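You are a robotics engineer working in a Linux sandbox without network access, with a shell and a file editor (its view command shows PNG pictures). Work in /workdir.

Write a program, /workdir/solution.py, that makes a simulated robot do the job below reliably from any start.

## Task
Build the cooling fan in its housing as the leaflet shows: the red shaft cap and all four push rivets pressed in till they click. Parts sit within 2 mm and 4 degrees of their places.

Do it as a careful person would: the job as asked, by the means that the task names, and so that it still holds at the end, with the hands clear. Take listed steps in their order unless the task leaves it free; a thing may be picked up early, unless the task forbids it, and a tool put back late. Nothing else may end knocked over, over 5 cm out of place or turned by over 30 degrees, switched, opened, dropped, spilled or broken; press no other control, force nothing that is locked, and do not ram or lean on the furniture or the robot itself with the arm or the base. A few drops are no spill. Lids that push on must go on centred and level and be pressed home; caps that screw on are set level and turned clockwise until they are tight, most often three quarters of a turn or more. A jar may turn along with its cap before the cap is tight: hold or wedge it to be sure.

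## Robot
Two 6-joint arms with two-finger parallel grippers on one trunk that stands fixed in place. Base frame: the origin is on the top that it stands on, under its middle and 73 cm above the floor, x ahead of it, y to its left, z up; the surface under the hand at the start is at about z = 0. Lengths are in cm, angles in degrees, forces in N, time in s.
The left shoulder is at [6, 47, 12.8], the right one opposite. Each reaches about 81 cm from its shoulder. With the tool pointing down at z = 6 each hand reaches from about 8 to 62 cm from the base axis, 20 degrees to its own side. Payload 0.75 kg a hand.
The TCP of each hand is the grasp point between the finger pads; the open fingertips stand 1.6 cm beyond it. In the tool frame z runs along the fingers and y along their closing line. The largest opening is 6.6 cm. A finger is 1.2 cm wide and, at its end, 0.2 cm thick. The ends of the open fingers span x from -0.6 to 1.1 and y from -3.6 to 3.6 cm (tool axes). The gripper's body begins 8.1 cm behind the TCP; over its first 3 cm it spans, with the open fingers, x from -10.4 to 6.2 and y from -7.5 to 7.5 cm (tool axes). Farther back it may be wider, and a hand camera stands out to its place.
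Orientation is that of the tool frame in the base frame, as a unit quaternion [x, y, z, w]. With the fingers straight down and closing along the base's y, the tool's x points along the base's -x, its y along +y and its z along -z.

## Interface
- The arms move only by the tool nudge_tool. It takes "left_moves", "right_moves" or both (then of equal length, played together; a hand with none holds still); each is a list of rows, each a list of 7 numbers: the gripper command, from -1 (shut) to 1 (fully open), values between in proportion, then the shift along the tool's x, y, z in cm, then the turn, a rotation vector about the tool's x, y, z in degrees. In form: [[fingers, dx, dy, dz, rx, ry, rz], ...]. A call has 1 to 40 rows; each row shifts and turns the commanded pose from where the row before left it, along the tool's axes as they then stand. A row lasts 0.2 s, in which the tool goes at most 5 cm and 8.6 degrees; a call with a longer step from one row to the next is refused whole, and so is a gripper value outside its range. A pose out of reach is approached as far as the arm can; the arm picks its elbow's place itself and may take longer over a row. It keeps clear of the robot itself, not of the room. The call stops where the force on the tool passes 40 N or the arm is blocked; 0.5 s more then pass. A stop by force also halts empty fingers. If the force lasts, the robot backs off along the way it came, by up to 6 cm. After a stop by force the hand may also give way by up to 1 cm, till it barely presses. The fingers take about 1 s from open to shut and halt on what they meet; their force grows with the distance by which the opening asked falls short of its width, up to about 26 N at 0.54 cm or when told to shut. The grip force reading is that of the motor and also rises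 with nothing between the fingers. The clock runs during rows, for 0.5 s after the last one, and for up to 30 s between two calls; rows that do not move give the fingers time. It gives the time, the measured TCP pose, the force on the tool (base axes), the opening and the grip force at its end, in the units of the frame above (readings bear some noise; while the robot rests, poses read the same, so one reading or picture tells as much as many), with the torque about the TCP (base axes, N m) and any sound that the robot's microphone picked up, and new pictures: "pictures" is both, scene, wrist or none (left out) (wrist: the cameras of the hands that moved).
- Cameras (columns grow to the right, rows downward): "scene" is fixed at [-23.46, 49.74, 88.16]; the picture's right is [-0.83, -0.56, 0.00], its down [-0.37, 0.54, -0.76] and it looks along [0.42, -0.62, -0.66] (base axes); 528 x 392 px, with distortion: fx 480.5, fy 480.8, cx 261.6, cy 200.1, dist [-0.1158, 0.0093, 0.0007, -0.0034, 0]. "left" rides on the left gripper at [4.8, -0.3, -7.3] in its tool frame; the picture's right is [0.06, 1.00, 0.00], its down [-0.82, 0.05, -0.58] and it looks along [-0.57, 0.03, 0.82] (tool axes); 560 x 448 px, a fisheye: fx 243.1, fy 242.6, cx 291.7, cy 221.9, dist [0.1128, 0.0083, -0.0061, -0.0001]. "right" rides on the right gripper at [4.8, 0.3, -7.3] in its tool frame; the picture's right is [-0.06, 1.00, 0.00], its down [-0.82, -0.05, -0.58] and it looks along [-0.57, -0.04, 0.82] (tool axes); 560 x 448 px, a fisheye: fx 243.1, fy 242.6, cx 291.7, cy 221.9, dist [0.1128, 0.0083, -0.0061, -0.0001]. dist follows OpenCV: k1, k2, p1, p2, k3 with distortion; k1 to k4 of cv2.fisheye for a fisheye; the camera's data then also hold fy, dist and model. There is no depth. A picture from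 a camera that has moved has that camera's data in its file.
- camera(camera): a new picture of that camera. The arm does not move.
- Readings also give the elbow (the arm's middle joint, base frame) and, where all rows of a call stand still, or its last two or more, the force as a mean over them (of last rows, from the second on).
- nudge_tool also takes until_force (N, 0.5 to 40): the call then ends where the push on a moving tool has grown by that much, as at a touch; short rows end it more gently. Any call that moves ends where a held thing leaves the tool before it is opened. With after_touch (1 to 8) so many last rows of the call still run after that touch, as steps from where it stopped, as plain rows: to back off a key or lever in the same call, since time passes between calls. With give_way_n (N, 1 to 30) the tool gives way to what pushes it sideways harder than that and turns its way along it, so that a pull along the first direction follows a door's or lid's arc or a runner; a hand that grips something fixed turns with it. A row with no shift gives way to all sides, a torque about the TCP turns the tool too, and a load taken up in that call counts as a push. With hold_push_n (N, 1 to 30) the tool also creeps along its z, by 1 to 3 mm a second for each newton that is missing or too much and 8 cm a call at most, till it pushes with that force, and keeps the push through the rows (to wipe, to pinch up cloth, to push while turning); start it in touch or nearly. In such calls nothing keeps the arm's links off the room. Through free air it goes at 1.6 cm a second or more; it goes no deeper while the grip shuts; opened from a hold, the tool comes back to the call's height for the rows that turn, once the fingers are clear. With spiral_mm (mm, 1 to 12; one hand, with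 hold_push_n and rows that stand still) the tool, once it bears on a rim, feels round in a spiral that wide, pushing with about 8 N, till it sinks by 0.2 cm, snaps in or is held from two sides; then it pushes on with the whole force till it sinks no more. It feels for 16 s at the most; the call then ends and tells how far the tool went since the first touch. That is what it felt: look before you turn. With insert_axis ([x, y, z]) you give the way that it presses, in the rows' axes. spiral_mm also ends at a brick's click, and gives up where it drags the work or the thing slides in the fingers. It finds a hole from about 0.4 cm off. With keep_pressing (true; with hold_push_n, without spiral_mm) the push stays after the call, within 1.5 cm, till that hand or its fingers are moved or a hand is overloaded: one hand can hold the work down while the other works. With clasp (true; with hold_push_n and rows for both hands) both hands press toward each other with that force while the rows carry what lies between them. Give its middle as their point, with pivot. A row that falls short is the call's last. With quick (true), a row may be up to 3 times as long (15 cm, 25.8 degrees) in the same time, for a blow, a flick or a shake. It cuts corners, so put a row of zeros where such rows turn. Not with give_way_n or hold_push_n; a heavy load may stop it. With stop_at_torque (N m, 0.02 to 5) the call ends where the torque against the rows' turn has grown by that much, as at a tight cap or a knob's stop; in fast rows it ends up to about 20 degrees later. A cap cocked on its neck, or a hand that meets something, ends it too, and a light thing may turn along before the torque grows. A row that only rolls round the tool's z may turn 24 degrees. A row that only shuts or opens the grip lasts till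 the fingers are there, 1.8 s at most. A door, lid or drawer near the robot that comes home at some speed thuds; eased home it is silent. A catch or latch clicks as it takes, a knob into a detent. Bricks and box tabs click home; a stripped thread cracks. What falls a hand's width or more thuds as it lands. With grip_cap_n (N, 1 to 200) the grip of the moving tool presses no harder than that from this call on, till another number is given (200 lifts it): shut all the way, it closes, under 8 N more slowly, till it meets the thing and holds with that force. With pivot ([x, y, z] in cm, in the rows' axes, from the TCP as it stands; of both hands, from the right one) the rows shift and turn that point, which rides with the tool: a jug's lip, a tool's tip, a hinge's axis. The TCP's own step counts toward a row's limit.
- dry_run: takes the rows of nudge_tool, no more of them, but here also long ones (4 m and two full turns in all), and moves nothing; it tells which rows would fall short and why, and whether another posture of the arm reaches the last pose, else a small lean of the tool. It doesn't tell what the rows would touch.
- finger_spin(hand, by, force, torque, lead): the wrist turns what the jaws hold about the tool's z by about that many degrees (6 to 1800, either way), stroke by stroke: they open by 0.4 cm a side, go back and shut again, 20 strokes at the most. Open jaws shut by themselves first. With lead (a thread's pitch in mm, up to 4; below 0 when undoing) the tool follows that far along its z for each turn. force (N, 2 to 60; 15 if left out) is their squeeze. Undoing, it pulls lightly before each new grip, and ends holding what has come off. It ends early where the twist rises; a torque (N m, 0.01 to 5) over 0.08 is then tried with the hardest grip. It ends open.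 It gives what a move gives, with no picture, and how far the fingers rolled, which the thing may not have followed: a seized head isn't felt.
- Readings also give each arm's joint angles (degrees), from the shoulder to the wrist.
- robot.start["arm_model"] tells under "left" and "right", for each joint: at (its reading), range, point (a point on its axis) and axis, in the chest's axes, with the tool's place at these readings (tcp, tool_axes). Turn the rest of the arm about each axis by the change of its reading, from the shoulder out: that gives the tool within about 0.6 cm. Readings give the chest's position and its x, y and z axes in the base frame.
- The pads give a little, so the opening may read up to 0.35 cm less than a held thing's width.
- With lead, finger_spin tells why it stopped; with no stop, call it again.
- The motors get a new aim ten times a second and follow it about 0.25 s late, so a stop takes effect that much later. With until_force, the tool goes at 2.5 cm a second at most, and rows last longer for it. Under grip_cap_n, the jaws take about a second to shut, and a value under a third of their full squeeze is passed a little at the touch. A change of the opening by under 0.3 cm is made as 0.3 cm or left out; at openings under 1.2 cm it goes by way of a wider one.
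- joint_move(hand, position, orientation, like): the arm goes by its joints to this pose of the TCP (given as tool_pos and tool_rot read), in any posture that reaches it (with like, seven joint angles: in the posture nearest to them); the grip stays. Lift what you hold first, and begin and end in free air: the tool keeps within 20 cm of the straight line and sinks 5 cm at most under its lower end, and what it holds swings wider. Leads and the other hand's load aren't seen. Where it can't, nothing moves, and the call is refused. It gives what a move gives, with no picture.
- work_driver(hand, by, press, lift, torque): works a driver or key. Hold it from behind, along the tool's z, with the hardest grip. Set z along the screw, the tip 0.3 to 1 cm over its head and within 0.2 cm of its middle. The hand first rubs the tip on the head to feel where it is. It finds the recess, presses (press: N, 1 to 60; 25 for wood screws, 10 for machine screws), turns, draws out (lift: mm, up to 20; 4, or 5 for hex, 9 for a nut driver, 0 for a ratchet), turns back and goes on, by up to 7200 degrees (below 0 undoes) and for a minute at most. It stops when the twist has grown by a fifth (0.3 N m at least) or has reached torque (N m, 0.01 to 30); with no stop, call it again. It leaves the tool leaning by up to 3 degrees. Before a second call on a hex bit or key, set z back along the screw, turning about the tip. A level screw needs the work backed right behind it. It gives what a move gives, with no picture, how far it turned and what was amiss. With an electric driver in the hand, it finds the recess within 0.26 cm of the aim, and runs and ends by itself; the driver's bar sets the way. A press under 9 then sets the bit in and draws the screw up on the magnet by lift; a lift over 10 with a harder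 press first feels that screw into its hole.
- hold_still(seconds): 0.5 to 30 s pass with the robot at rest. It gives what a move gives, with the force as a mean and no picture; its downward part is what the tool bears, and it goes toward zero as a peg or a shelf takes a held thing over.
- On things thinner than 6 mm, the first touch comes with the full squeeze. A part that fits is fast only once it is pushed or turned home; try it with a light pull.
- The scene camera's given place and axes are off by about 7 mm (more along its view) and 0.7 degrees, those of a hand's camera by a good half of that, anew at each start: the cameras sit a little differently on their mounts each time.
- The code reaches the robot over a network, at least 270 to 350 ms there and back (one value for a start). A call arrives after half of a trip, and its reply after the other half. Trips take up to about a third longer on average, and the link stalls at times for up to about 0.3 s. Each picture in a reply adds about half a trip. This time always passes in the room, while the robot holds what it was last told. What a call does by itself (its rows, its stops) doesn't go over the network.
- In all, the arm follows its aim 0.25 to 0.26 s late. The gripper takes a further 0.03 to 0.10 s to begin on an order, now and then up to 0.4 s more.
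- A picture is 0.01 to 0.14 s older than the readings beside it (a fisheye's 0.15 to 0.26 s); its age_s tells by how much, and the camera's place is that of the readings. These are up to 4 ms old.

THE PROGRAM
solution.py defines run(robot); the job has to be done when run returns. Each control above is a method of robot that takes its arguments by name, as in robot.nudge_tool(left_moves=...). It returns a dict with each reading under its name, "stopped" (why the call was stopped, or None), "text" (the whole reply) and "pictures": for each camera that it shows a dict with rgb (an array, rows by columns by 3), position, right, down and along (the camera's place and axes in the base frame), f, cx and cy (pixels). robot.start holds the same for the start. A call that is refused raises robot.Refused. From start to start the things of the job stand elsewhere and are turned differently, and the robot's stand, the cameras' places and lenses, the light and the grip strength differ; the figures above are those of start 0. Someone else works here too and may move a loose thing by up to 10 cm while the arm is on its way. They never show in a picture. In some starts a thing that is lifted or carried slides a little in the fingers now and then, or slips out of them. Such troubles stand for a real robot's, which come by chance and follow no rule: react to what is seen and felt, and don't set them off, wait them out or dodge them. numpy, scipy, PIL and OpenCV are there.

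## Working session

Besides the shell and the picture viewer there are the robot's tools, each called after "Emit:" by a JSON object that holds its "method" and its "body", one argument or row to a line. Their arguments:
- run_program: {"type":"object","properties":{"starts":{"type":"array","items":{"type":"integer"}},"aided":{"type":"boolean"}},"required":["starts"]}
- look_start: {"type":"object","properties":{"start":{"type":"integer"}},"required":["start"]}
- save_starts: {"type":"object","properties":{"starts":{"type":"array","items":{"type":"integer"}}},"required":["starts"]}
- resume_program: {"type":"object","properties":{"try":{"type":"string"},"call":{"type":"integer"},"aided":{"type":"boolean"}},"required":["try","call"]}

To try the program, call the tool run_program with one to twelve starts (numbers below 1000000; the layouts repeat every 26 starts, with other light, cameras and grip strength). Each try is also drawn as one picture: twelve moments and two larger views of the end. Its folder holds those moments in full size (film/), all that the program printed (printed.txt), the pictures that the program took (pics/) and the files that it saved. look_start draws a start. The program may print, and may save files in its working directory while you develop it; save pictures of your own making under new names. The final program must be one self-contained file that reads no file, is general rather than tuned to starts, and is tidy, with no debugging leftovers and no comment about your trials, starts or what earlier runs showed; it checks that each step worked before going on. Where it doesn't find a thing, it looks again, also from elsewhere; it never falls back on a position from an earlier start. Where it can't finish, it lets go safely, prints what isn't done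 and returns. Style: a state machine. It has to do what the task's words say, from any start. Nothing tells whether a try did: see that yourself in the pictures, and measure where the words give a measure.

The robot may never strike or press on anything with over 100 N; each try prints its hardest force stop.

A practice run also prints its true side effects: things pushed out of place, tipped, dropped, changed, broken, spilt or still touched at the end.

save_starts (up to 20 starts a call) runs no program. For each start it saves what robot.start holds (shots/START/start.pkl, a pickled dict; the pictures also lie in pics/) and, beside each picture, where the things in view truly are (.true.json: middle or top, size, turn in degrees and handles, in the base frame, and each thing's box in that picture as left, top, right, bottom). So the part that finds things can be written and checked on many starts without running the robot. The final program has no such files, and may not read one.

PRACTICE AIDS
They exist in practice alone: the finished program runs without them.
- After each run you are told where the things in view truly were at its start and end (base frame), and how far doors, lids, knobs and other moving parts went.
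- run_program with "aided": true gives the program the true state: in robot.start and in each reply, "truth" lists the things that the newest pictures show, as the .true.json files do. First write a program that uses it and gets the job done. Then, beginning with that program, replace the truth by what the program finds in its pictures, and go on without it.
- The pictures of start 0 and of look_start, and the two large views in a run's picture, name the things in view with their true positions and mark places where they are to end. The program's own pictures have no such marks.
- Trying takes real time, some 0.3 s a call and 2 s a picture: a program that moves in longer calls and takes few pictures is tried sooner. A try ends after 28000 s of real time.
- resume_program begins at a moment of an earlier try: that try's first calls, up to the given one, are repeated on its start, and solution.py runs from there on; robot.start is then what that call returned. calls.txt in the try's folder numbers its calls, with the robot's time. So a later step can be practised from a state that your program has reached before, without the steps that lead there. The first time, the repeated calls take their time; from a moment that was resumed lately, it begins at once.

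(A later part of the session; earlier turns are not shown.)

```bash
cd /workdir && cat src/30_models.py src/40_calibration.py
```

```text
# ---------------------------------------------------------------------------
# Shapes of the parts and of the fingers
# ---------------------------------------------------------------------------

HOUSING_HALF = 6.2
HOUSING_TOP = 3.77
BORE_RADIUS = 5.72
HOLE_OFFSET = 5.25
SHAFT_TOP = 4.2
ROTOR_SEAT = 1.0                            # heights of the parts' undersides in the finished fan
CAP_SEAT = 3.55
GUARD_SEAT = 3.48
RIVET_SEAT = 4.05

ROTOR_RADIUS = 5.37
HUB_RADIUS = 2.1
HUB_TOP = 2.4
BLADE_TOP = 1.47
BLADES = 7

GUARD_RADIUS = 5.7
GUARD_TOP = 1.55
EAR_TOP = 0.55
KNOB_RADIUS = 1.7
KNOB_TOP = 2.7

CAP_RADIUS = 0.8
CAP_TOP = 1.1

FLANGE_RADIUS = 0.66
FLANGE_TOP = 0.17
HEAD_RADIUS = 0.61
HEAD_TOP = 0.9
SHANK_RADIUS = 0.225
SHANK_LENGTH = 1.18


def sight_radius(model, eye, z):
    """How far from the axis each edge's line of sight passes through the height z."""
    points = model[:, POINT]
    crossing = points + (eye - points) * ((z - points[:, 2]) / (eye[2] - points[:, 2]))[:, None]
    return np.hypot(crossing[:, 0], crossing[:, 1])


def screened(model, eye, cylinders, beyond=0.0):
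    """Whose line of sight meets one of the (radius, low, high) cylinders; with beyond = 1, also behind the edge."""
    points = model[:, POINT]
    ray = eye - points
    nearest = -(points[:, :2] * ray[:, :2]).sum(1) / ((ray[:, :2] ** 2).sum(1) + 1e-9)
    hit = np.zeros(len(model), bool)
    for radius, low, high in cylinders:
        ends = np.sort((np.array([low + 0.02, high - 0.02]) - points[:, 2:]) / (ray[:, 2:] + 1e-9), axis=1)
        first, last = np.maximum(ends[:, 0], -beyond), np.minimum(ends[:, 1], 1)
        closest = points[:, :2] + ray[:, :2] * np.clip(nearest, first, last)[:, None]
        hit |= (first < last) & (np.linalg.norm(closest, axis=1) < radius - 0.02)
    return hit


def facing(model, eye):
    """Cosine by which each edge's outward side faces the eye."""
    return (model[:, OUTWARD] * unit(eye - model[:, POINT])).sum(1)


def rim(radius, z, count, up, sign, channel):
    """The ring at the upper (up = 1) or lower (up = -1) end of a cylinder."""
    model = ring(radius, z, count, sign, channel)
    model[:, OUTWARD] = unit(model[:, OUTWARD] + up * Z)
    return model


def flanks(eye, lower, upper, count, sign, channel):
    """The two outline edges of a round body between two (radius, z) points of its profile."""
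    toward = unit(eye * [1, 1, 0])
    lean = min(lower[0] / max(np.hypot(eye[0], eye[1]), 1e-6), 1.0)
    sides = [toward * lean + side * np.cross(Z, toward) * np.sqrt(1 - lean ** 2) for side in (1, -1)]
    return np.vstack([segment(out * lower[0] + Z * lower[1], out * upper[0] + Z * upper[1], out, count, sign, channel)
                      for out in sides])


def finger_corners(opening):
    """The near and far inner corners of the +y fingertip, and the two outline edges that run back from it."""
    inner = TIP + Y * opening / 2
    return (inner + X * TIP_HALF_WIDTH, inner - X * TIP_HALF_WIDTH,
            np.array([0.199, 0.443, -1.0]), np.array([-0.352, 0.097, -1.0]))


def finger_edges(view, eye):
    near, far, outer, inner = finger_corners(view.opening)
    back = near + Y * TIP_THICKNESS
    one = np.vstack([segment(near - 0.15 * X, far + 0.15 * X, -Y, 6, 1),
                     segment(far + 0.2 * inner, far + 4.0 * inner, -Y, 20, 1),
                     segment(back + 0.15 * outer, back + 2.6 * outer, Z, 20, 1)])
    return np.vstack([one, moved(one, pose(np.diag([1, -1, 1])))])


def finger_outlines(opening):
    """For each finger, tool-frame points along the border of what it hides from the camera."""
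    near, far, outer, inner = finger_corners(opening)
    back = near + Y * TIP_THICKNESS
    shoulder = back + 3.6 * outer
    border = np.vstack([shoulder + np.outer([30, 12, 8, 5, 3, 1.5], Y), back + np.outer(np.linspace(3.6, 0, 5), outer),
                        near, far + np.outer(np.linspace(0, 13, 9), inner), far + 13 * inner + 30 * Y])
    return border, border * [1, -1, 1]


HOUSING_SIDES = fourfold(segment([HOUSING_HALF, -4.3, HOUSING_TOP], [HOUSING_HALF, 4.3, HOUSING_TOP], X, 18, 0))
HOUSING_HOLES = fourfold(ring(0.21, HOUSING_TOP, 10, 1, centre=(HOLE_OFFSET, HOLE_OFFSET)))
HOUSING_FEET = fourfold(segment([HOUSING_HALF, -5.6, 0], [HOUSING_HALF, 5.6, 0], X, 14, 0))
BORE_RIM = ring(BORE_RADIUS, HOUSING_TOP, 84, 1)
BORE_INSIDE = np.vstack([ring(BORE_RADIUS, 0, 48, 0), ring(1.85, 0.8, 24, -1, RED)])


def frame_edges(view, eye):
    """The housing's outside, in sight whatever has been put into it."""
    return np.vstack([HOUSING_SIDES, HOUSING_HOLES, BORE_RIM, HOUSING_FEET[facing(HOUSING_FEET, eye) > 0.15]])


def housing_edges(view, eye):
    inside = BORE_INSIDE[sight_radius(BORE_INSIDE, eye, HOUSING_TOP) < BORE_RADIUS - 0.2]
    return np.vstack([frame_edges(view, eye), inside])


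def blade_edge(radius, angle, z, side):
    """An edge of a blade: its tip (side 0), or the edge that leads (1) or trails (-1)."""
    out = np.c_[np.cos(np.radians(angle)), np.sin(np.radians(angle)), 0 * angle]
    points = out * np.reshape(radius, (-1, 1)) + Z * np.reshape(z, (-1, 1))
    return edges(points, unit(np.gradient(points, axis=0)), side * np.cross(Z, out) if side else out, 1, GREY)


def blade_outlines():
    across, inward = np.linspace(0.08, 0.92, 9), np.linspace(0.06, 0.5, 4)
    radius, sweep = ROTOR_RADIUS - 3.37 * inward, -16.8 * inward + 5.4 * inward ** 2
    blade = np.vstack([blade_edge(ROTOR_RADIUS, -39.2 * across, BLADE_TOP - 1.12 * across - 0.16 * across ** 2, 0),
                       blade_edge(radius, sweep, BLADE_TOP, 1), blade_edge(radius, sweep - 39.2, 0.19, -1)])
    return np.vstack([moved(blade, turn(Z * 360 * k / BLADES)) for k in range(BLADES)])


BLADE_EDGES = blade_outlines()
HUB_EDGES = np.vstack([ring(HUB_RADIUS, HUB_TOP, 40, 0), ring(0.41, HUB_TOP, 20, 1)])


def rotor_edges(view, eye):
    return np.vstack([HUB_EDGES, BLADE_EDGES[~screened(BLADE_EDGES, eye, [(HUB_RADIUS + 0.1, 0, HUB_TOP)])]])


def ear_outlines():
    shoulder = [7.42, 0.93, EAR_TOP]
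    half = np.vstack([segment([6.0, 0.66, EAR_TOP], shoulder, Y, 5, -1, BLUE),
                      segment(shoulder, [8.35, 0, EAR_TOP], unit(X + Y), 4, -1, BLUE)])
    ear = moved(np.vstack([half, moved(half, pose(np.diag([1, -1, 1])))]), turn(Z * 45))
    return fourfold(ear, ring(0.26, EAR_TOP, 8, 1, centre=(HOLE_OFFSET, HOLE_OFFSET)))


EAR_EDGES = ear_outlines()
GUARD_RIM = ring(GUARD_RADIUS, GUARD_TOP, 64, -1, BLUE)
SPOKE = np.vstack([segment([2.4, 0.13 * side, GUARD_TOP], [5.3, 0.13 * side, GUARD_TOP], Y * side, 4, -1)
                   for side in (1, -1)])
GRILLE_EDGES = np.vstack([fourfold(SPOKE, moved(SPOKE, turn(Z * 45))), ring(5.43, GUARD_TOP, 32, 1, BLUE),
                          ring(KNOB_RADIUS, KNOB_TOP, 28, -1)])


def guard_edges(view, eye):
    return np.vstack([EAR_EDGES[~screened(EAR_EDGES, eye, [(GUARD_RADIUS + 0.1, 0, GUARD_TOP)])],
                      GUARD_RIM[facing(GUARD_RIM, eye) < 0.1],
                      GRILLE_EDGES[~screened(GRILLE_EDGES, eye, [(KNOB_RADIUS, GUARD_TOP, KNOB_TOP)])]])


def guarded_edges(view, eye):
    """The housing with the guard on it."""
    return moved(guard_edges(view, eye - Z * GUARD_SEAT), shift(z=GUARD_SEAT))


CAP_RIMS = np.vstack([rim(CAP_RADIUS - 0.01, 0.02, 32, -1, -1, RED), rim(CAP_RADIUS - 0.03, CAP_TOP - 0.03, 32, 1, -1, RED)])


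def cap_edges(view, eye):
    outline = CAP_RIMS[~screened(CAP_RIMS, eye, [(CAP_RADIUS - 0.02, 0.02, CAP_TOP - 0.03)], 1)]
    return np.vstack([outline, flanks(eye, (CAP_RADIUS, 0.1), (CAP_RADIUS, CAP_TOP - 0.1), 4, -1, RED)])


RIVET_BODY = [(FLANGE_RADIUS, 0, FLANGE_TOP), (HEAD_RADIUS - 0.03, 0, HEAD_TOP - 0.04), (SHANK_RADIUS, -0.87, 0)]
FLANGE_UNDERSIDE = rim(FLANGE_RADIUS, 0, 24, -1, 0, CREAM)
HEAD_RIMS = np.vstack([rim(FLANGE_RADIUS, FLANGE_TOP, 24, 1, -1, CREAM),
                       rim(HEAD_RADIUS - 0.03, HEAD_TOP - 0.04, 24, 1, -1, CREAM)])


def rivet_edges(view, eye):
    sides = np.vstack([flanks(eye, (HEAD_RADIUS, FLANGE_TOP + 0.05), (HEAD_RADIUS, HEAD_TOP - 0.1), 5, -1, CREAM),
                       flanks(eye, (SHANK_RADIUS, -0.87), (SHANK_RADIUS, -0.05), 6, -1, CREAM),
                       flanks(eye, (0.08, -SHANK_LENGTH), (SHANK_RADIUS, -0.87), 3, -1, CREAM)])
    return np.vstack([FLANGE_UNDERSIDE[~screened(FLANGE_UNDERSIDE, eye, RIVET_BODY, float(eye[2] > -1.5))],
                      HEAD_RIMS[~screened(HEAD_RIMS, eye, RIVET_BODY, 1)], sides[~screened(sides, eye, RIVET_BODY)]])


HEAD_FACE = ring(HEAD_RADIUS - 0.03, HEAD_TOP - 0.03, 40, -1)


def head_edges(view, eye):
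    """The far rim of an upright rivet's head, which stands out against whatever is behind it."""
    return HEAD_FACE[HEAD_FACE[:, OUTWARD] @ unit(eye * [1, 1, 0]) < 0.3]


def lying(x, y, yaw):
    """Pose of a rivet on its side, with its head toward yaw."""
    return placed(x, y, FLANGE_RADIUS - 0.01, yaw) @ turn(Y * 90)


# ---------------------------------------------------------------------------
# Where the hand and its camera truly are
# ---------------------------------------------------------------------------

JOINT_SPREAD = np.array([0.05, 1.0, 1.0, 3.0, 3.0, 3.0])
MOUNT_SPREAD = np.array([0.4, 0.4, 0.4, 0.4, 0.4, 0.4])
READING_NOISE = np.array([0.04, 0.04, 0.04, 0.1, 0.1, 0.1])


def whitener(information, noise):
    """Matrix that scales a pose error to standard deviations."""
    covariance = np.linalg.inv(information + 1e-3 * np.eye(6)) + np.diag(np.square(noise))
    return np.linalg.inv(np.linalg.cholesky(covariance))


class Calibration:
    """Errors of the joint readings and of the camera's mount, learnt from the fingers and the housing."""

    def __init__(self, arm, given_mount):
        self.arm = arm
        self.given_mount = given_mount
        self.mount = given_mount
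        self.offsets = np.zeros(6)
        self.finger_fit = None
        self.sightings = []

    def read_joints(self, view):
        return self.arm.joints(view.read_pose @ inverse(self.given_mount))

    def tool(self, joints):
        return self.arm.tool(joints + self.offsets)

    def joints(self, tools):
        return self.arm.joints(tools) - self.offsets

    def place(self, view):
        """Give a view its true camera pose and mask the fingers in it."""
        view.tool = self.tool(self.read_joints(view))
        view.camera = view.tool @ self.mount
        view.hidden = view.blind
        for outline in finger_outlines(view.opening):
            view.cover(view.pixels(carry(inverse(self.mount), outline)))
        return view

    def learn_fingers(self, views):
        """Fix the mount by the outline of the fingers; False if it is not found."""
        mounts = [self.mount] * len(views)
        starts = best_guesses(views[0], finger_edges, [shift(*step * unit(TIP - self.mount[:3, 3]))
                                                       for step in np.arange(-0.9, 1.0, 0.3)],
                              24, 3, self.mount, unmasked=True)
        fits = [fit_pose(views, finger_edges, start, [1, 1, 1, 0.4, 0.4, 0.4], (5, 4, 3, 2, 2), np.eye(4), mounts, True)
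                for start in starts]
        best = max(fits, key=lambda fit: fit.matched)
        if not best.good(0.5, 60):
            return False
        self.finger_fit = (inverse(self.mount) @ best.pose, whitener(best.information, [0.01] * 3 + [0.15] * 3))
        self.mount = inverse(self.finger_fit[0])
        return True

    def add_sighting(self, view, fit):
        """Learn from a fit of the housing, forgetting earlier sightings if it has been moved since."""
        self.sightings.append((self.read_joints(view), inverse(view.camera) @ fit.pose,
                               whitener(fit.information, READING_NOISE)))
        housing, misfit = self._solve(fit.pose)
        while misfit > 7 and len(self.sightings) > 1:
            del self.sightings[0]
            housing, misfit = self._solve(fit.pose)
        return housing

    def _solve(self, housing):
        def residuals(values):
            mount = displaced(self.given_mount, values[6:12])
            standing = placed(values[12], values[13], 0, values[14])
            parts = [values[:6] / JOINT_SPREAD, values[6:12] / MOUNT_SPREAD,
                     self.finger_fit[1] @ difference(mount @ self.finger_fit[0], np.eye(4))]
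            for joints, seen, weight in self.sightings:
                parts.append(weight @ difference(self.arm.tool(joints + values[:6]) @ mount @ seen, standing))
            return np.concatenate(parts)

        start = np.r_[self.offsets, difference(self.mount, self.given_mount), housing[:2, 3], heading(housing[:3, 0])]
        result = least_squares(residuals, start, loss="soft_l1", f_scale=2.0, max_nfev=20)
        self.offsets = result.x[:6]
        self.mount = displaced(self.given_mount, result.x[6:12])
        misfit = np.linalg.norm(result.fun[18:].reshape(-1, 6), axis=1).max()
        return placed(result.x[12], result.x[13], 0, result.x[14]), misfit
```

```bash
cd /workdir && cat src/50_hand.py src/60_room.py; cat dev/rp.py dev/trace.py dev/lib.py
```

```text
# ---------------------------------------------------------------------------
# Moving the right hand
# ---------------------------------------------------------------------------

FRICTION_PLAY = np.array([0.27, 0.63, 0.52, 0.15, 0.15, 0.25])     # degrees that a joint trails its aim
SAG_AT_REST = np.array([0.0, 0.3, -0.62, 0.0, 0.0, 0.0])
SAG_PER_LEVER = np.array([0.0, 0.027, 0.0, 0.06, 0.03, 0.0])       # degrees for each cm of the hand's lever
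JOINT_STIFFNESS = np.array([43.0, 265.0, 227.0, 10.4, 37.1, 10.4])  # N m / rad
HAND_MASS_CENTRE = np.array([0.0, 0.0, -12.0])
MAX_ROWS = 40


class Trouble(Exception):
    """A step cannot go on as planned."""


def read_pose(reply):
    return pose(Rotation.from_quat(reply["right_tool_rot"]).as_matrix(), reply["right_tool_pos"])


class Hand:
    """Takes the hand to true poses, allowing for the joints' friction, sag and reading errors."""

    def __init__(self, robot):
        start = robot.start
        self.robot = robot
        self.arm = Arm(start["chest position"]
                       + np.array(start["arm_model"]["right"]["point"][1]) @ np.array(start["chest axes"]))
        camera = View(start["pictures"]["right"], FULL_OPENING).read_pose
        self.calibration = Calibration(self.arm, inverse(read_pose(start)) @ camera)
        self.opening = FULL_OPENING
        self.extra_trail = np.zeros((2, 6))
        self.clicks = 0
        self._note(start)
        self.aim = self.joints

    def _note(self, reply):
        self.reply = reply
        self.joints = self.arm.joints(read_pose(reply))
        self.width = reply["right_grip_width"]
        self.clicks += any(sound in reply["text"] for sound in ("snap", "click"))

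    @property
    def tool(self):
        return self.calibration.tool(self.joints)

    def _trail(self, joints, sense):
        """By how much the aims must lead joints that turn in this sense (-1 to 1 each)."""
        lever = np.degrees(self.arm.jacobian(joints, HAND_MASS_CENTRE)[2])
        learnt = self.extra_trail[0] * (1 - sense) / 2 + self.extra_trail[1] * (1 + sense) / 2
        return SAG_AT_REST + SAG_PER_LEVER * lever + FRICTION_PLAY * sense + learnt

    def _rows(self, aims):
        tools = [self.arm.tool(aim) for aim in (self.aim, *aims)]
        steps = [inverse(before) @ after for before, after in zip(tools, tools[1:])]
        fingers = float(np.clip(2 * self.opening / FULL_OPENING - 1, -1, 1))
        return [[fingers, *step[:3, 3].tolist(), *rotation_vector(step[:3, :3]).tolist()] for step in steps]

    def _subdivided(self, start, path, pace):
        """The path in steps of at most pace cm and 2 * pace degrees."""
        steps = []
        for before, after in zip((start, *path), path):
            rate = self.arm.jacobian((before + after) / 2) @ (after - before)
            count = int(max(np.linalg.norm(rate[:3]), np.linalg.norm(rate[3:]) / 2,
                            np.abs(after - before).max() / 3) / pace) + 1
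            steps.extend(np.linspace(before, after, count + 1)[1:])
        return np.array(steps)

    def _send(self, aims, pictures="none", **options):
        aims = self._subdivided(self.aim, aims, 3.6)
        for first in range(0, len(aims), MAX_ROWS):
            part = aims[first:first + MAX_ROWS]
            self._note(self.robot.nudge_tool(right_moves=self._rows(part), pictures=pictures, **options))
            self.aim = part[-1]
            if self.reply["stopped"] or "short by" in self.reply["text"]:
                self.aim = self.joints
                raise Trouble(self.reply["stopped"] or "a move fell short")

    def take_aim(self):
        """Tell the arm, in free air, an aim that is known in the base frame; rows only shift that aim."""
        aim = self.joints + self._trail(self.joints, np.zeros(6))
        tool = self.arm.tool(aim)
        self._note(self.robot.joint_move(hand="right", position=tool[:3, 3].tolist(),
                                         orientation=Rotation.from_matrix(tool[:3, :3]).as_quat().tolist()))
        self.aim = aim

    def _aims(self, path, pace):
        path = self._subdivided(self.joints, path, pace)
        senses = np.clip(np.diff(path, axis=0, prepend=[self.joints]) / 0.04, -1, 1)
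        return np.array([joints + self._trail(joints, sense) for joints, sense in zip(path, senses)]), senses[-1]

    def can_follow(self, path):
        """Whether the robot lets the arm go along this path of joint readings."""
        aims = self._aims(path, 3.0)[0]
        sample = aims[np.unique(np.linspace(0, len(aims) - 1, MAX_ROWS).round().astype(int))]
        return "fall short" not in self.robot.dry_run(right_moves=self._rows(sample))["text"]

    def follow(self, path, pace=3.0, free=True):
        """Go along a path of joint readings; a move through free air refines the friction estimate."""
        aims, sense = self._aims(path, pace)
        self._send([*aims, aims[-1]])
        if free:
            miss = np.clip(path[-1] - self.joints, -0.5, 0.5)
            self.extra_trail += miss * np.array([0.4 - 0.2 * sense, 0.4 + 0.2 * sense]) * np.abs(sense)
            self.extra_trail = np.clip(self.extra_trail, -0.6, 0.6)

    def line(self, start, target):
        """Joint readings along the straight line between two true poses."""
        step = difference(target, start)
        count = int(np.linalg.norm(step[:3]) / 1.5 + np.linalg.norm(step[3:]) / 5) + 1
        path = self.calibration.joints(np.array([displaced(start, step * (k + 1) / count) for k in range(count)]))
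        if np.isnan(path).any():
            raise Trouble("a pose is out of reach")
        return path

    def glide(self, target, pace=1.0, free=True):
        self.follow(self.line(self.tool, target), pace, free)

    def settle(self, target, point=TIP, aside=0.06, upright=0.15, tries=6):
        """Correct the pose until a point that rides with the tool is where the target puts it."""
        for _ in range(tries):
            miss = carry(target, point) - carry(self.tool, point)
            askew = np.linalg.norm(difference(target, self.tool)[3:]) > 0.8
            if not askew and np.linalg.norm(miss[:2]) < aside and abs(miss[2]) < upright:
                break
            self.glide(target if askew else shift(*miss * [1, 1, abs(miss[2]) > upright / 2]) @ self.tool)

    def bear(self, start, force, point):
        """Add a downward force (N) at a point to the aim start, with nothing sideways."""
        torques = -force * np.degrees(self.arm.jacobian(self.joints, point)[2]) / 100
        aim = start + np.degrees(torques / JOINT_STIFFNESS)
        self._send([*np.linspace(self.aim, aim, 5)[1:], aim])

    def grip(self, opening):
        self.opening = opening
        self._send([self.aim] * 2)

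    def look(self):
        self._send([self.aim], pictures="wrist")
        return self.calibration.place(View(self.reply["pictures"]["right"], max(self.width, 0)))


# ---------------------------------------------------------------------------
# Keeping clear of things, and choosing poses that the arm can take
# ---------------------------------------------------------------------------

JOINT_LOW = np.array([-20.0, -60.0, 36.0, -165.0, 18.0, -168.0])
JOINT_HIGH = np.array([75.5, 66.0, 165.0, 165.0, 120.0, 168.0])
SIDE_ROOM = 10.5                            # the arm keeps within this much to the right of its shoulder


class Solid:
    """A prism that reaches down from its top; its plan is a rectangle with rounded corners."""

    def __init__(self, where, half_x, half_y, top, rounding=0.0):
        self.to_local = inverse(where)
        self.core = np.array([half_x, half_y]) - rounding
        self.top = top
        self.rounding = rounding

    def distance(self, points):
        local = carry(self.to_local, points)
        x, y, up = np.abs(local[..., 0]) - self.core[0], np.abs(local[..., 1]) - self.core[1], local[..., 2] - self.top
        aside = np.hypot(np.maximum(x, 0), np.maximum(y, 0)) + np.minimum(np.maximum(x, y), 0) - self.rounding
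        return np.hypot(np.maximum(aside, 0), np.maximum(up, 0)) + np.minimum(np.maximum(aside, up), 0)


def post(where, radius, top):
    return Solid(where, radius, radius, top, radius)


TABLE = Solid(np.eye(4), 500, 500, 0)
CLUTTER = Solid(np.eye(4), 500, 500, 3.2)   # stands for loose things that may have been moved


def lattice(xs, ys, zs):
    return np.stack(np.meshgrid(xs, ys, zs), -1).reshape(-1, 3)


def hand_points(opening):
    """Points on the outside of the fingers, the gripper's body and the wrist, in the tool frame."""
    fingers = [lattice([TIP[0] - TIP_HALF_WIDTH - 0.352 * back, TIP[0], TIP[0] + TIP_HALF_WIDTH + 0.2 * back],
                       np.array([-1, 1]) * (opening / 2 + TIP_THICKNESS + 0.443 * back), [TIP[2] - back])
               for back in (0, 0.6, 1.3, 2.2, 3.3, 4.6, 6.2, 8.0)]
    return np.vstack([*fingers, lattice([-3.5, 3.0], np.linspace(-7.5, 7.5, 7), [-8.1, -11]),
                      lattice([6.2], [-2, 0, 2], [-8.1, -11]), lattice([-7, -10.4], [-2.5, 0, 2.5], [-9.4, -13]),
                      lattice([-3.5, 3.5], [-3.5, 3.5], [-15, -19, -23])])


def clearance(tools, opening, solids, load=None):
    """Room, beyond a margin that grows toward the wrist, between the hand at each pose and the solids."""
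    points = hand_points(opening)
    margins = np.minimum(0.1 + 0.09 * (TIP[2] - points[:, 2]), 1.2)
    if load is not None:
        points, margins = np.vstack([points, load]), np.r_[margins, np.zeros(len(load))]
    placed_points = points @ np.swapaxes(tools[:, :3, :3], 1, 2) + tools[:, None, :3, 3]
    return np.min([(solid.distance(placed_points) - margins).min(1) for solid in solids], axis=0)


def elbow_room(joints):
    """How far the upper arm, when it leans back, stays inside the room at the side."""
    swing, lean = np.radians(joints[..., 0]), np.radians(joints[..., 1])
    return SIDE_ROOM + UPPER_ARM[2] * np.sin(lean) * np.sin(swing) - 3 * np.abs(np.sin(swing)) - 4 * np.cos(swing)


def leeway(joints):
    """How far each joint, and the elbow, is inside its limits; negative out of reach."""
    inside = np.minimum(joints - JOINT_LOW, JOINT_HIGH - joints)
    return np.nan_to_num(np.concatenate([inside, elbow_room(joints)[..., None]], -1), nan=-99)


def strain(joints):
    """Cost of postures, rising toward the limits and the stretched arm and wrist; infinite beyond them."""
    inside = leeway(joints)
    cost = (np.maximum(1 - inside / [3, 8, 25, 20, 22, 25, 2], 0) ** 2).sum(-1) + 0.2 * (joints[..., 5] / 180) ** 2
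    return np.where(inside.min(-1) < 0, np.inf, cost)


def awkwardness(calibration, tools, opening, solids, wanted, load=None):
    """Cost of tool poses: the arm's strain, and how far they fall short of the room wanted."""
    cost = strain(calibration.joints(tools))
    possible = np.isfinite(cost)
    if possible.any():
        room = clearance(tools[possible], opening, solids, load)
        cost[possible] += np.where(room < -0.25, np.inf, 2 * np.maximum(1 - room / wanted, 0) ** 2)
    return cost


def raised(calibration, joints, level, pull):
    """The posture with the fingertips at least at a level, drawn toward the middle of the arm's reach."""
    tool = calibration.tool(joints)
    rise = max(level - carry(tool, TIP)[2], 0)
    outward = (carry(tool, -WRIST_TO_TCP * Z) - calibration.arm.shoulder) * [1, 1, 0]
    drawn = unit(outward) * np.clip(36 - np.linalg.norm(outward), -pull * rise, pull * rise)
    return calibration.joints(shift(*drawn + Z * rise) @ tool)


def routes(calibration, start, end, opening, solids, load=None):
    """Paths of joint readings, lowest first, that keep clear of the solids but for their two ends."""
    for level, pull in ((0, 0), (6, 0), (9, 0), (9, 0.8), (12, 0), (12, 0.8), (16, 0.8), (21, 0.8), (26, 0.8)):
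        corners = np.array([start, raised(calibration, start, level, pull), raised(calibration, end, level, pull), end])
        if leeway(corners[1:3]).min() < min(leeway(start).min() - 1, -4):
            continue
        path = np.vstack([np.linspace(a, b, int(np.abs(b - a).max() / 2) + 2) for a, b in zip(corners, corners[1:])])
        tools = np.array([calibration.tool(joints) for joints in path])
        room = clearance(tools, opening, solids, load)
        needed = [room[k] - 0.15 + 0.25 * np.linalg.norm(tools[:, :3, 3] - tools[k, :3, 3], axis=1) for k in (0, -1)]
        elbow = elbow_room(path)
        if (room >= np.minimum(np.min(needed, axis=0), 1.5)).all() and elbow.min() >= min(elbow[0], 0) - 0.3:
            yield corners[np.r_[False, np.abs(np.diff(corners, axis=0)).max(1) > 1e-6] | [False, False, False, True]]
"""replay a run with the solution it used up to a call; gives the Job"""
import sys,os; sys.path.insert(0,'/workdir/dev')
os.environ.setdefault('OMP_NUM_THREADS','1'); os.environ.setdefault('OPENBLAS_NUM_THREADS','1')
from replay import *
def job_at(run,until,src=None):
    code=open(src or f'/workdir/runs/{run}/solution.py').read().split('# ---- development only')[0]
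    import types; m=types.ModuleType('sol'); sys.modules['sol']=m; exec(compile(code,'sol','exec'),m.__dict__); m.print=lambda *a:None
    r=Replay(run,until); j=m.Job(r)
    try: j.run()
    except End: pass
    return j,r


def _trace():
    G = globals(); ctx = {}
    def where(): return len(ctx['r'].log) - 1
    def f2(f): return '%d %.2f' % (f.matched, f.share)
    def wrap(owner, name, after, before=None):
        f = owner[name] if isinstance(owner, dict) else getattr(owner, name)
        def g(*a, **k):
            pre = before(*a, **k) if before else None
            out = f(*a, **k); after(out, pre, *a, **k); return out
        if isinstance(owner, dict): owner[name] = g
        else: setattr(owner, name, g)
    seen = []
    def truth():
        for t in ctx['r'].truth or []:
            key = (t['name'], *t['centre'], t['yaw'], t['tilt'])
            if not any(o[0] == key[0] and np.linalg.norm(np.subtract(o[1:4], key[1:4])) < .25 and abs(wrapped(o[4] - key[4])) < 3 and abs(o[5] - key[5]) < 2 for o in seen):
                seen.append(key)
                if t['name'].split()[-1] in ('housing', 'rotor', 'guard', 'cap', 'rivet') or where() > 80: say('   T', *key, t['foot_top_z'])
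    for st in State:
        if st is State.DONE: continue
        def mk(st, f):
            def g(s):
                ctx['j'] = s; ctx['st'] = st; say(where(), st.name, s.thing.part.name if s.thing else '', 't=%.0f' % s.hand.reply['t'])
                try: return f(s)
                except Trouble as e: say('  !! TROUBLE', where(), e, '| width', s.hand.width, '|', sound(s.hand)); raise
                finally: truth()
            return g
        setattr(Job, st.name.lower(), mk(st, getattr(Job, st.name.lower())))
    def sound(h): return [l for l in h.reply['text'].split('\n') if not l.startswith(('left', 'right', 'chest', 't:'))]
    wrap(Job, 'travel', lambda i, p, s, tools, costs: ctx['st'].name in ('SURVEY', 'CIRCLE') or say('  go', where(), s.hand.joints.round(), 'cost %.2f/%.2f' % (costs[i], np.min(costs)), 'miss', difference(s.hand.tool, tools[i])[:3]))
    wrap(Hand, 'can_follow', lambda ok, p, h, path: ok or say('  dry_run:', ctx['r'].log[-1][2]['text'][:200]))
    wrap(Calibration, 'learn_fingers', lambda ok, p, c, v: say('  fingers', ok, difference(c.mount, c.given_mount)))
    wrap(Calibration, '_solve', lambda o, p, c, h: (o[1] > 4 or len(c.sightings) == 9) and say('  solve', len(c.sightings), '%.1f' % o[1], c.offsets, o[0][:2, 3]))
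    wrap(Job, 'find_fan', lambda o, p, s, v: say('  fan', None if o is None else (o[:2, 3], round(heading(o[:3, 0])))))
    wrap(Job, 'find_loose', lambda o, p, s, part, *a: say('  found', part.name, ['%.1f %.1f %d %.2f' % (*t.place[:2, 3], heading(t.place[:3, 0]), t.share) for t in o]))
    wrap(Job, 'map', lambda o, p, s: say('  boards', ['%.1f %.1f %.0f' % (*b[:2, 3], heading(b[:3, 0])) for b in s.boards], 'boxes', ['%.1f %.1f %.1f %.1f' % (*inverse(b.to_local)[:2, 3], *b.core) for b in s.boxes]))
    def srch(f, p, views, model, guesses, *a):
        if ctx['st'].name in ('APPROACH', 'CHECK') or (ctx['st'].name == 'CIRCLE' and f.share < .8):
            say('  search', where(), model.__name__, f2(f), 'at', f.pose[:3, 3], 'd', difference(f.pose, guesses[len(guesses) // 2]))
    wrap(G, 'search', srch)
    def fp(f, *a, **k): ctx.setdefault('fits', []).append(f)
    wrap(G, 'fit_pose', fp)
    wrap(Job, 'fit_fan', lambda f, p, s, v: say('  fit_fan', where(), f2(f), difference(f.pose, s.fan)))
    wrap(Job, 'fit_held', lambda o, p, s, v: say('  held', where(), [f2(f) for f in ctx['fits'][-2:]], difference(s.held, p), 'w', s.hand.width), lambda s, v: s.held.copy())
    wrap(Hand, 'settle', lambda o, n, h, target, point=TIP, **k: say('  settled', where() - n, carry(h.tool, point) - carry(target, point), difference(h.tool, target)[3:]), lambda *a, **k: where())
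    def gl(o, p, h, target, pace=1.0, free=True):
        j = ctx['j']
        if not free and j.held is not None: say('  lower', where(), '%.2f' % (carry(target, j.nose()) - carry(j.goal, j.nose()))[2], carry(h.tool, j.nose()) - carry(j.goal, j.nose()), h.reply['right_ft_force'], *sound(h))
    wrap(Hand, 'glide', gl)
    def br(o, p, h, start, force, point):
        j = ctx['j']; say('  bear', force, carry(h.tool, point) - (carry(j.goal, point) if j.held is not None else 0), h.reply['right_ft_force'], *sound(h))
    wrap(Hand, 'bear', br)
    wrap(Hand, 'grip', lambda o, p, h, op: op == 0 and say('  grip', where(), h.width, h.reply['right_grasp_force']))
    def body(r):
        ctx['r'] = r; t = time.process_time(); Job(r).run(); say('END', where(), 'cpu %.0f' % (time.process_time() - t))
    return recorded(body)
run = _trace()
import glob,pickle,os,json,time,sys
os.environ.setdefault('OMP_NUM_THREADS','1'); os.environ.setdefault('OPENBLAS_NUM_THREADS','1')
exec(''.join(open(f).read() for f in sorted(glob.glob('/workdir/src/[0-8]*.py'))))
np.set_printoptions(precision=2,suppress=True,linewidth=170)
def rpose(o,h='right'): return pose(Rotation.from_quat(o[h+'_tool_rot']).as_matrix(),o[h+'_tool_pos'])
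def load(run):
    log=pickle.load(open(f'/workdir/runs/{run}/log.pkl','rb')); out=[]; last=None
    for n,k,o in log:
        if 'right_tool_pos' in o: last=o
        if 'right' in o.get('pictures',{}):
            c=View(o['pictures']['right'],last['right_grip_width']); c.rd=last; out.append(c)
    return out,log
def overlay(view,model,where,camera=None,sc=2,half=None,gamma=.75,txt=''):
    local=inverse(view.camera if camera is None else camera)@where; E=moved(model(view,inverse(local)[:3,3]),local); at,n,ok=traced(view,E,view.hidden)
    miss,con=edge_offsets(view,E,at,n,2)
    im=cv2.resize((255*np.clip(view.rgb[:,:,::-1]/255.,0,1)**gamma).astype(np.uint8),None,fx=sc,fy=sc,interpolation=cv2.INTER_CUBIC)
    for u,o,m,c in zip(at,ok,miss,con):
        x,y=np.round((u+.5)*sc-1).astype(int)
        if 0<=x<im.shape[1] and 0<=y<im.shape[0]: im[y:y+2,x:x+2]=(0,255,255) if not o else (0,255,0) if abs(m)<.8 and c>.0125 else (0,0,255)
    if half:
        c=(at.min(0)+at.max(0))/2*sc; h=int(half*sc); im=np.pad(im,((h,h),(h,h),(0,0))); x,y=np.clip(c.astype(int),0,np.array(im.shape[1::-1])-2*h); im=im[y:y+2*h,x:x+2*h].copy()
    cv2.putText(im,txt,(3,12),0,.45,(0,255,255),1)
    return im
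def sheet(ims,cols,fn='/tmp/a.png'):
    h=max(i.shape[0] for i in ims);w=max(i.shape[1] for i in ims)
    ims=[np.pad(i,((0,h-i.shape[0]),(0,w-i.shape[1]),(0,0))) for i in ims]
    while len(ims)%cols: ims.append(np.zeros_like(ims[0]))
    cv2.imwrite(fn,np.vstack([np.hstack(ims[i:i+cols]) for i in range(0,len(ims),cols)]))
ARM=Arm([6,-47,12.8])
def cal0():
    g,m,o=pickle.load(open('/workdir/dev/cal_006_start0.pkl','rb')); c=Calibration(ARM,g); c.mount=m; c.offsets=o; return c
def byname(run,cal):
    views,_=load(run); names=sorted(f[-13:-10] for f in glob.glob(f'/workdir/runs/{run}/pics/*_right.png'))
    return {n:cal.place(v) for n,v in zip(names,views)}
def shapefit(views,make,p0,where,sd,spread=(1,1,.05,.1,.1,5),reaches=(5,4,3,2,2,2),own=(.04,.04,.04,.1,.1,.1),signs=True):
    """joint fit of shape parameters p, a common pose and small per-view corrections"""
    p=np.array(p0,float); n=len(p); x=np.r_[p,np.zeros(6+6*len(views))]
    def local(x,i): return inverse(views[i].camera)@displaced(displaced(where,x[n:n+6]),x[n+6+6*i:n+12+6*i])
    for reach in reaches:
        data=[]
        for i,v in enumerate(views):
            L=local(x,i); eye=inverse(L)[:3,3]; E,keep=make(x[:n],eye); E=moved(E,L); at,nr,ok=traced(v,E,v.hidden); ok&=keep
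            m,c=edge_offsets(v,E,at,nr,reach); w=np.clip((c-.008)/.03,0,1)*ok
            data.append((eye,at+nr*m[:,None],nr,np.sqrt(w)))
        def res(x):
            r=[(x[:n]-p)/sd,x[n:n+6]/spread,x[n+6:]/np.tile(own,len(views))]
            for i,(eye,t,nr,w) in enumerate(data):
                r.append(w*((views[i].pixels(carry(local(x,i),make(x[:n],eye)[0][:,POINT]))-t)*nr).sum(1)/.5)
            return np.concatenate(r)
        x=least_squares(res,x,loss='cauchy',f_scale=reach*.5,max_nfev=8).x
    return x[:n],[views[i].camera@local(x,i) for i in range(len(views))]

sys.path.insert(0,'/workdir/dev')
from replay import full_log
def survey_data(run,first=5,count=8):
    log=full_log(run); g,m,o,toCal=pickle.load(open(f'/workdir/runs/{run}/cal.pkl','rb')); c=Calibration(ARM,g); c.mount=m; c.offsets=o
    views=[];truth={}
    for n,k,r in log:
        if 'right' in r.get('pictures',{}): v=c.place(View(r['pictures']['right'],r['right_grip_width'])); v.file=r['file']; views.append(v)
        for t in r.get('truth') or []: truth[(t['name'],tuple(t['centre']))]=t
    T=[(t['name'],toCal@placed(*t['centre'],t['yaw']),t) for t in truth.values()]
    return c,views,T
```

```bash
cd /workdir && cat dev/replay.py dev/recorder.py; sed -n 1,200p runs/016_start1/out.txt | cut -c1-220 | grep -v "^  settled\|lower" | head -60; ls runs/016_start1
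```

```text
"""offline replay of a run's own solution.py:  ns,robot=replay(run)"""
import pickle,glob,os,sys,cv2,numpy as np
class Refused(Exception): pass
class End(BaseException): pass
def full_log(run):
    d=f'/workdir/runs/{run}'; log=pickle.load(open(d+'/log.pkl','rb')); files=sorted(glob.glob(d+'/pics/*_right.png')); k=0
    n=sum('right' in o.get('pictures',{}) for _,_,o in log); files=files[len(files)-n:]
    for name,kw,o in log:
        if 'right' in o.get('pictures',{}):
            o['pictures']['right']['rgb']=cv2.imread(files[k])[:,:,::-1].copy(); o['file']=files[k]; k+=1
    return log
class Replay:
    Refused=Refused
    def __init__(s,run,until=10**9): s.log=full_log(run); s.start=s.log[0][2]; s.n=0; s.until=until
    def __getattr__(s,name):
        def call(**k):
            s.n+=1
            if s.n>=len(s.log) or s.n>s.until: raise End()
            nm,kw,o=s.log[s.n]
            if nm!=name: print('DIVERGED at',s.n,nm,name); raise End()
            if 'refused' in o: raise Refused(o['refused'])
            return o
        return call
def namespace(path):
    import types
    m=types.ModuleType('sol'); sys.modules['sol']=m; exec(compile(open(path).read(),path,'exec'),m.__dict__); return m


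# ---- development only ----
import pickle, time, traceback, sys, os
np.set_printoptions(precision=2, suppress=True, linewidth=200)
_OUT = []
def say(*a):
    with open('out.txt', 'a') as f:
        print(*a, file=f)
class Recorder:
    def __init__(s, robot):
        s._r = robot; s.Refused = robot.Refused; s.start = robot.start; s.log = [('start', None, s._slim(robot.start))]; s.truth = {}
        s._note(robot.start)
    def _note(s, o):
        if o.get('truth'): s.truth = o['truth']
    def _slim(s, o):
        o = dict(o); o['pictures'] = {k: {a: b for a, b in p.items() if a != 'rgb'} for k, p in o.get('pictures', {}).items()}
        return o
    def __getattr__(s, name):
        f = getattr(s._r, name)
        def call(**k):
            try: o = f(**k)
            except s.Refused as e:
                s.log.append((name, k, {'refused': str(e)})); say('REFUSED', name, e); raise
            s.log.append((name, k, s._slim(o))); s._note(o)
            return o
        return call
    def save(s):
        pickle.dump(s.log, open('log.pkl', 'wb'))
def recorded(body):
    def run(robot):
        r = Recorder(robot)
        try: body(r)
        except Exception:
            say(traceback.format_exc()); print('EXCEPTION', traceback.format_exc()[-300:])
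        finally: r.save()
    return run
0 PREPARE  t=0
   T fan housing 36.0 -10.5 2.1 -90.0 0 [0.0, 4.2]
   T fan rotor 38.8 -25.9 1.2 -76.0 0 [0.0, 2.4]
   T finger guard 37.0 -42.3 1.4 120.0 0 [0.0, 2.7]
   T shaft cap 10.3 -18.9 0.6 -50.0 0 [0.0, 1.1]
   T push rivet 15.5 -20.0 0.7 73.0 90 [0.0, 1.3]
   T push rivet 45.2 -1.1 0.7 149.0 90 [0.0, 1.3]
   T push rivet 35.7 -1.2 0.7 -90.0 90 [0.0, 1.3]
   T push rivet 27.8 -12.8 0.7 -54.0 90 [0.0, 1.3]
1 LEARN_FINGERS  t=1
  go 3 [64.  4. 84.  0. 97.  0.] cost 0.00/0.00 miss [-0.07 -0.14 -0.07]
  fingers True [-0.05 -0.3  -0.21 -0.07 -0.03  0.39]
11 SURVEY  t=17
  fan (array([ 36.3 , -10.86]), 1)
36 CIRCLE  t=53
  solve 9 2.2 [-0.    0.21 -0.16  0.37 -0.39  1.01] [ 36.04 -10.33]
68 MAP  t=151
  found rotor ['39.0 -25.7 26 0.94']
  found finger guard ['37.1 -42.2 30 0.92']
  found shaft cap ['10.3 -18.8 0 0.86']
  found push rivet ['15.4 -20.3 72 0.93', '27.7 -12.2 -54 0.92', '45.6 -1.1 148 0.85', '35.7 -0.6 -92 0.84']
  boards ['52.1 30.3 0', '50.3 -34.4 4'] boxes ['40.4 50.1 2.5 5.5', '35.9 32.2 11.2 7.9', '35.0 9.8 6.5 10.6', '23.9 -14.0 2.0 9.2']
68 CHOOSE  t=151
68 APPROACH rotor t=151
  go 71 [ 33.  14. 105.  -0.  62.   6.] cost 0.12/0.12 miss [-0.22 -0.06 -0.11]
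  search 72 rotor_edges 145 0.88 at [ 38.97 -25.73  -0.04] d [-0.01  0.    0.1  -0.04 -0.12  0.03]
72 GRASP rotor t=160
  grip 79 4.0 29.8
  held 81 ['106 0.79', '106 0.79'] [ 0.    0.01 -0.07 -0.31 -0.05  0.  ] w 4.0
   T fan rotor 38.8 -25.9 4.2 -76.0 0 [3.0, 5.4]
81 CARRY rotor t=172
  go 83 [51. 26. 78. -1. 77.  5.] cost 0.09/0.09 miss [-0.12 -0.16 -0.11]
   T fan rotor 35.8 -10.6 7.7 -57.0 0 [6.5, 9.0]
83 ALIGN rotor t=175
  held 84 ['105 0.78', '105 0.78'] [ 0.    0.    0.    0.08 -0.14  0.03] w 4.0
  fit_fan 84 30 0.94 [ 0.08  0.01 -0.   -0.    0.01  0.07]
  held 87 ['102 0.76', '102 0.76'] [ 0.   -0.   -0.01  0.04  0.02 -0.09] w 4.0
  fit_fan 87 69 0.93 [-0.03 -0.01 -0.02  0.06 -0.   -0.03]
   T fan rotor 36.0 -10.4 5.9 -57.0 1 [4.6, 7.1]
88 INSERT rotor t=182
   T fan rotor 36.0 -10.5 2.3 -58.0 1 [0.9, 3.6]
95 RELEASE rotor t=190
97 CHECK rotor t=194
  fit_fan 98 176 0.82 [-0.01 -0.   -0.   -0.11  0.14 -0.02]
  search 98 rotor_edges 95 0.57 at [ 36.06 -10.32   0.89] d [-0.02  0.   -0.11 -0.29  0.12 -4.17]
98 CHOOSE rotor t=195
98 APPROACH shaft cap t=195
  go 101 [ 73.   6. 121.  12.  66.  36.] cost 0.83/0.83 miss [-0.02  0.06 -0.05]
  search 102 cap_edges 0 0.00 at [  9.37 -18.62  -0.04] d [-0.9   0.18 -0.   -0.   -0.    0.  ]
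   T shaft cap 1.9 -22.8 0.6 -54.0 0 [0.0, 1.1]
102 SURVEY shaft cap t=203
  fan (array([ 36.07, -10.35]), 0)
127 CIRCLE shaft cap t=240
141 MAP shaft cap t=283
  found rotor []
  found finger guard ['37.1 -42.2 30 0.94']
  found shaft cap ['1.9 -22.7 0 0.82']
  found push rivet ['27.6 -12.3 -53 0.91', '35.8 -0.6 -92 0.91', '45.6 -1.1 150 0.78', '15.3 -20.2 68 0.77']
  boards ['52.1 30.3 0', '50.3 -34.4 4'] boxes ['40.1 50.1 2.5 5.5', '35.6 32.3 11.3 7.9', '35.1 9.8 6.5 10.5', '24.0 -14.0 9.2 1.9']
141 CHOOSE  t=283
calls.txt
film
film.png
log.pkl
out.txt
pics
printed.txt
solution.py
```

```bash
cd /workdir && sed -n 1,200p runs/016_start11/out.txt | cut -c1-220 | grep -v "^  settled\|lower" | head -60
```

```text
0 PREPARE  t=0
   T fan housing 37.8 -3.4 2.1 19.0 0 [0.0, 4.2]
   T fan rotor 36.1 -21.4 1.2 -72.0 0 [0.0, 2.4]
   T finger guard 18.8 -29.9 1.4 8.0 0 [0.0, 2.7]
   T shaft cap 7.2 -8.9 0.6 -82.0 0 [0.0, 1.1]
   T push rivet 25.5 -9.0 0.7 -66.0 90 [0.0, 1.3]
   T push rivet 13.1 -0.9 0.7 159.0 90 [0.0, 1.3]
   T push rivet 41.7 -32.8 0.7 -2.0 90 [0.0, 1.3]
   T push rivet 14.5 -18.7 0.7 65.0 90 [0.0, 1.3]
1 LEARN_FINGERS  t=1
  go 3 [64.  4. 83. -0. 97.  0.] cost 0.00/0.00 miss [ 0.04 -0.06  0.13]
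  fingers True [-0.18  0.04  0.3   0.12 -0.45 -0.11]
11 SURVEY  t=16
  fan (array([40.03, -4.27]), 21)
36 CIRCLE  t=52
  solve 6 5.0 [-0.   -0.3  -0.38  5.44  1.09  1.55] [36.38 -1.83]
  search 59 housing_edges 154 0.78 at [36.36 -1.82 -0.02] d [-0.03  0.   -0.02  0.11 -0.1   0.05]
  solve 7 5.1 [-0.   -0.32 -0.34  5.44  1.1   1.52] [36.37 -1.85]
  solve 8 5.1 [-0.   -0.33 -0.35  5.46  1.14  1.44] [36.36 -1.85]
  solve 9 5.0 [ 0.   -0.34 -0.33  5.45  1.13  1.39] [36.36 -1.86]
66 MAP  t=138
  found rotor ['35.0 -20.0 31 0.70']
  found finger guard ['18.1 -28.9 8 0.82']
  found shaft cap ['5.9 -8.2 0 0.64']
  found push rivet ['40.6 -31.1 0 0.89', '23.8 -7.6 -63 0.87', '13.3 -18.3 68 0.77', '11.8 -0.3 159 0.70']
  boards ['46.2 -21.0 1', '44.6 36.1 2'] boxes ['31.8 53.7 5.1 1.2', '28.1 37.5 7.9 10.8', '28.2 15.8 10.6 6.4', '17.8 -8.0 1.9 9.1']
66 CHOOSE  t=138
66 APPROACH rotor t=138
  go 69 [ 42.  15. 103.  -5.  62.  55.] cost 0.32/0.32 miss [0.17 0.05 0.  ]
  search 70 rotor_edges 153 0.93 at [ 35.23 -20.04   0.07] d [ 0.25 -0.07  0.05 -0.37 -0.55 -0.07]
70 GRASP rotor t=148
  grip 74 4.07 32.9
  held 76 ['115 0.84', '117 0.85'] [-0.04  0.02 -0.09 -0.23 -0.66  0.01] w 4.07
   T fan rotor 36.2 -21.4 4.3 -72.0 0 [3.1, 5.5]
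76 CARRY rotor t=157
  go 78 [56. 43. 49. -5. 88. 64.] cost 0.48/0.48 miss [ 0.07 -0.13  0.36]
   T fan rotor 37.9 -3.4 8.2 -68.0 1 [7.0, 9.5]
78 ALIGN rotor t=161
  held 79 ['112 0.82', '112 0.82'] [ 0.    0.    0.    0.2  -0.05  0.08] w 4.07
  fit_fan 79 22 0.79 [ 0.04 -0.1   0.03  0.01  0.01 -0.11]
  held 84 ['107 0.79', '107 0.79'] [ 0.01 -0.   -0.01 -0.02  0.08  0.04] w 4.07
  fit_fan 84 60 0.94 [-0.05  0.03 -0.06 -0.09 -0.05  0.14]
   T fan rotor 37.8 -3.3 5.7 -68.0 0 [4.5, 7.0]
86 INSERT rotor t=171
   T fan rotor 37.8 -3.4 2.2 -68.0 0 [1.0, 3.5]
93 RELEASE rotor t=179
95 CHECK rotor t=183
  fit_fan 96 161 0.78 [ 0.01  0.03  0.02 -0.19 -0.12 -0.11]
  search 96 rotor_edges 93 0.56 at [36.33 -1.92  1.03] d [-0.03 -0.02  0.03 -0.36 -0.21  0.65]
96 CHOOSE rotor t=184
96 APPROACH shaft cap t=184
  !! TROUBLE 96 there is no room to take the shaft cap | width 5.18 | []
96 RECOVER shaft cap t=184
98 SURVEY shaft cap t=187
  fan (array([36.36, -1.86]), 20)
123 CIRCLE shaft cap t=225
136 MAP shaft cap t=259
  found rotor []
  found finger guard ['18.1 -28.9 8 0.78']
  found shaft cap ['5.8 -7.9 0 0.66']
```

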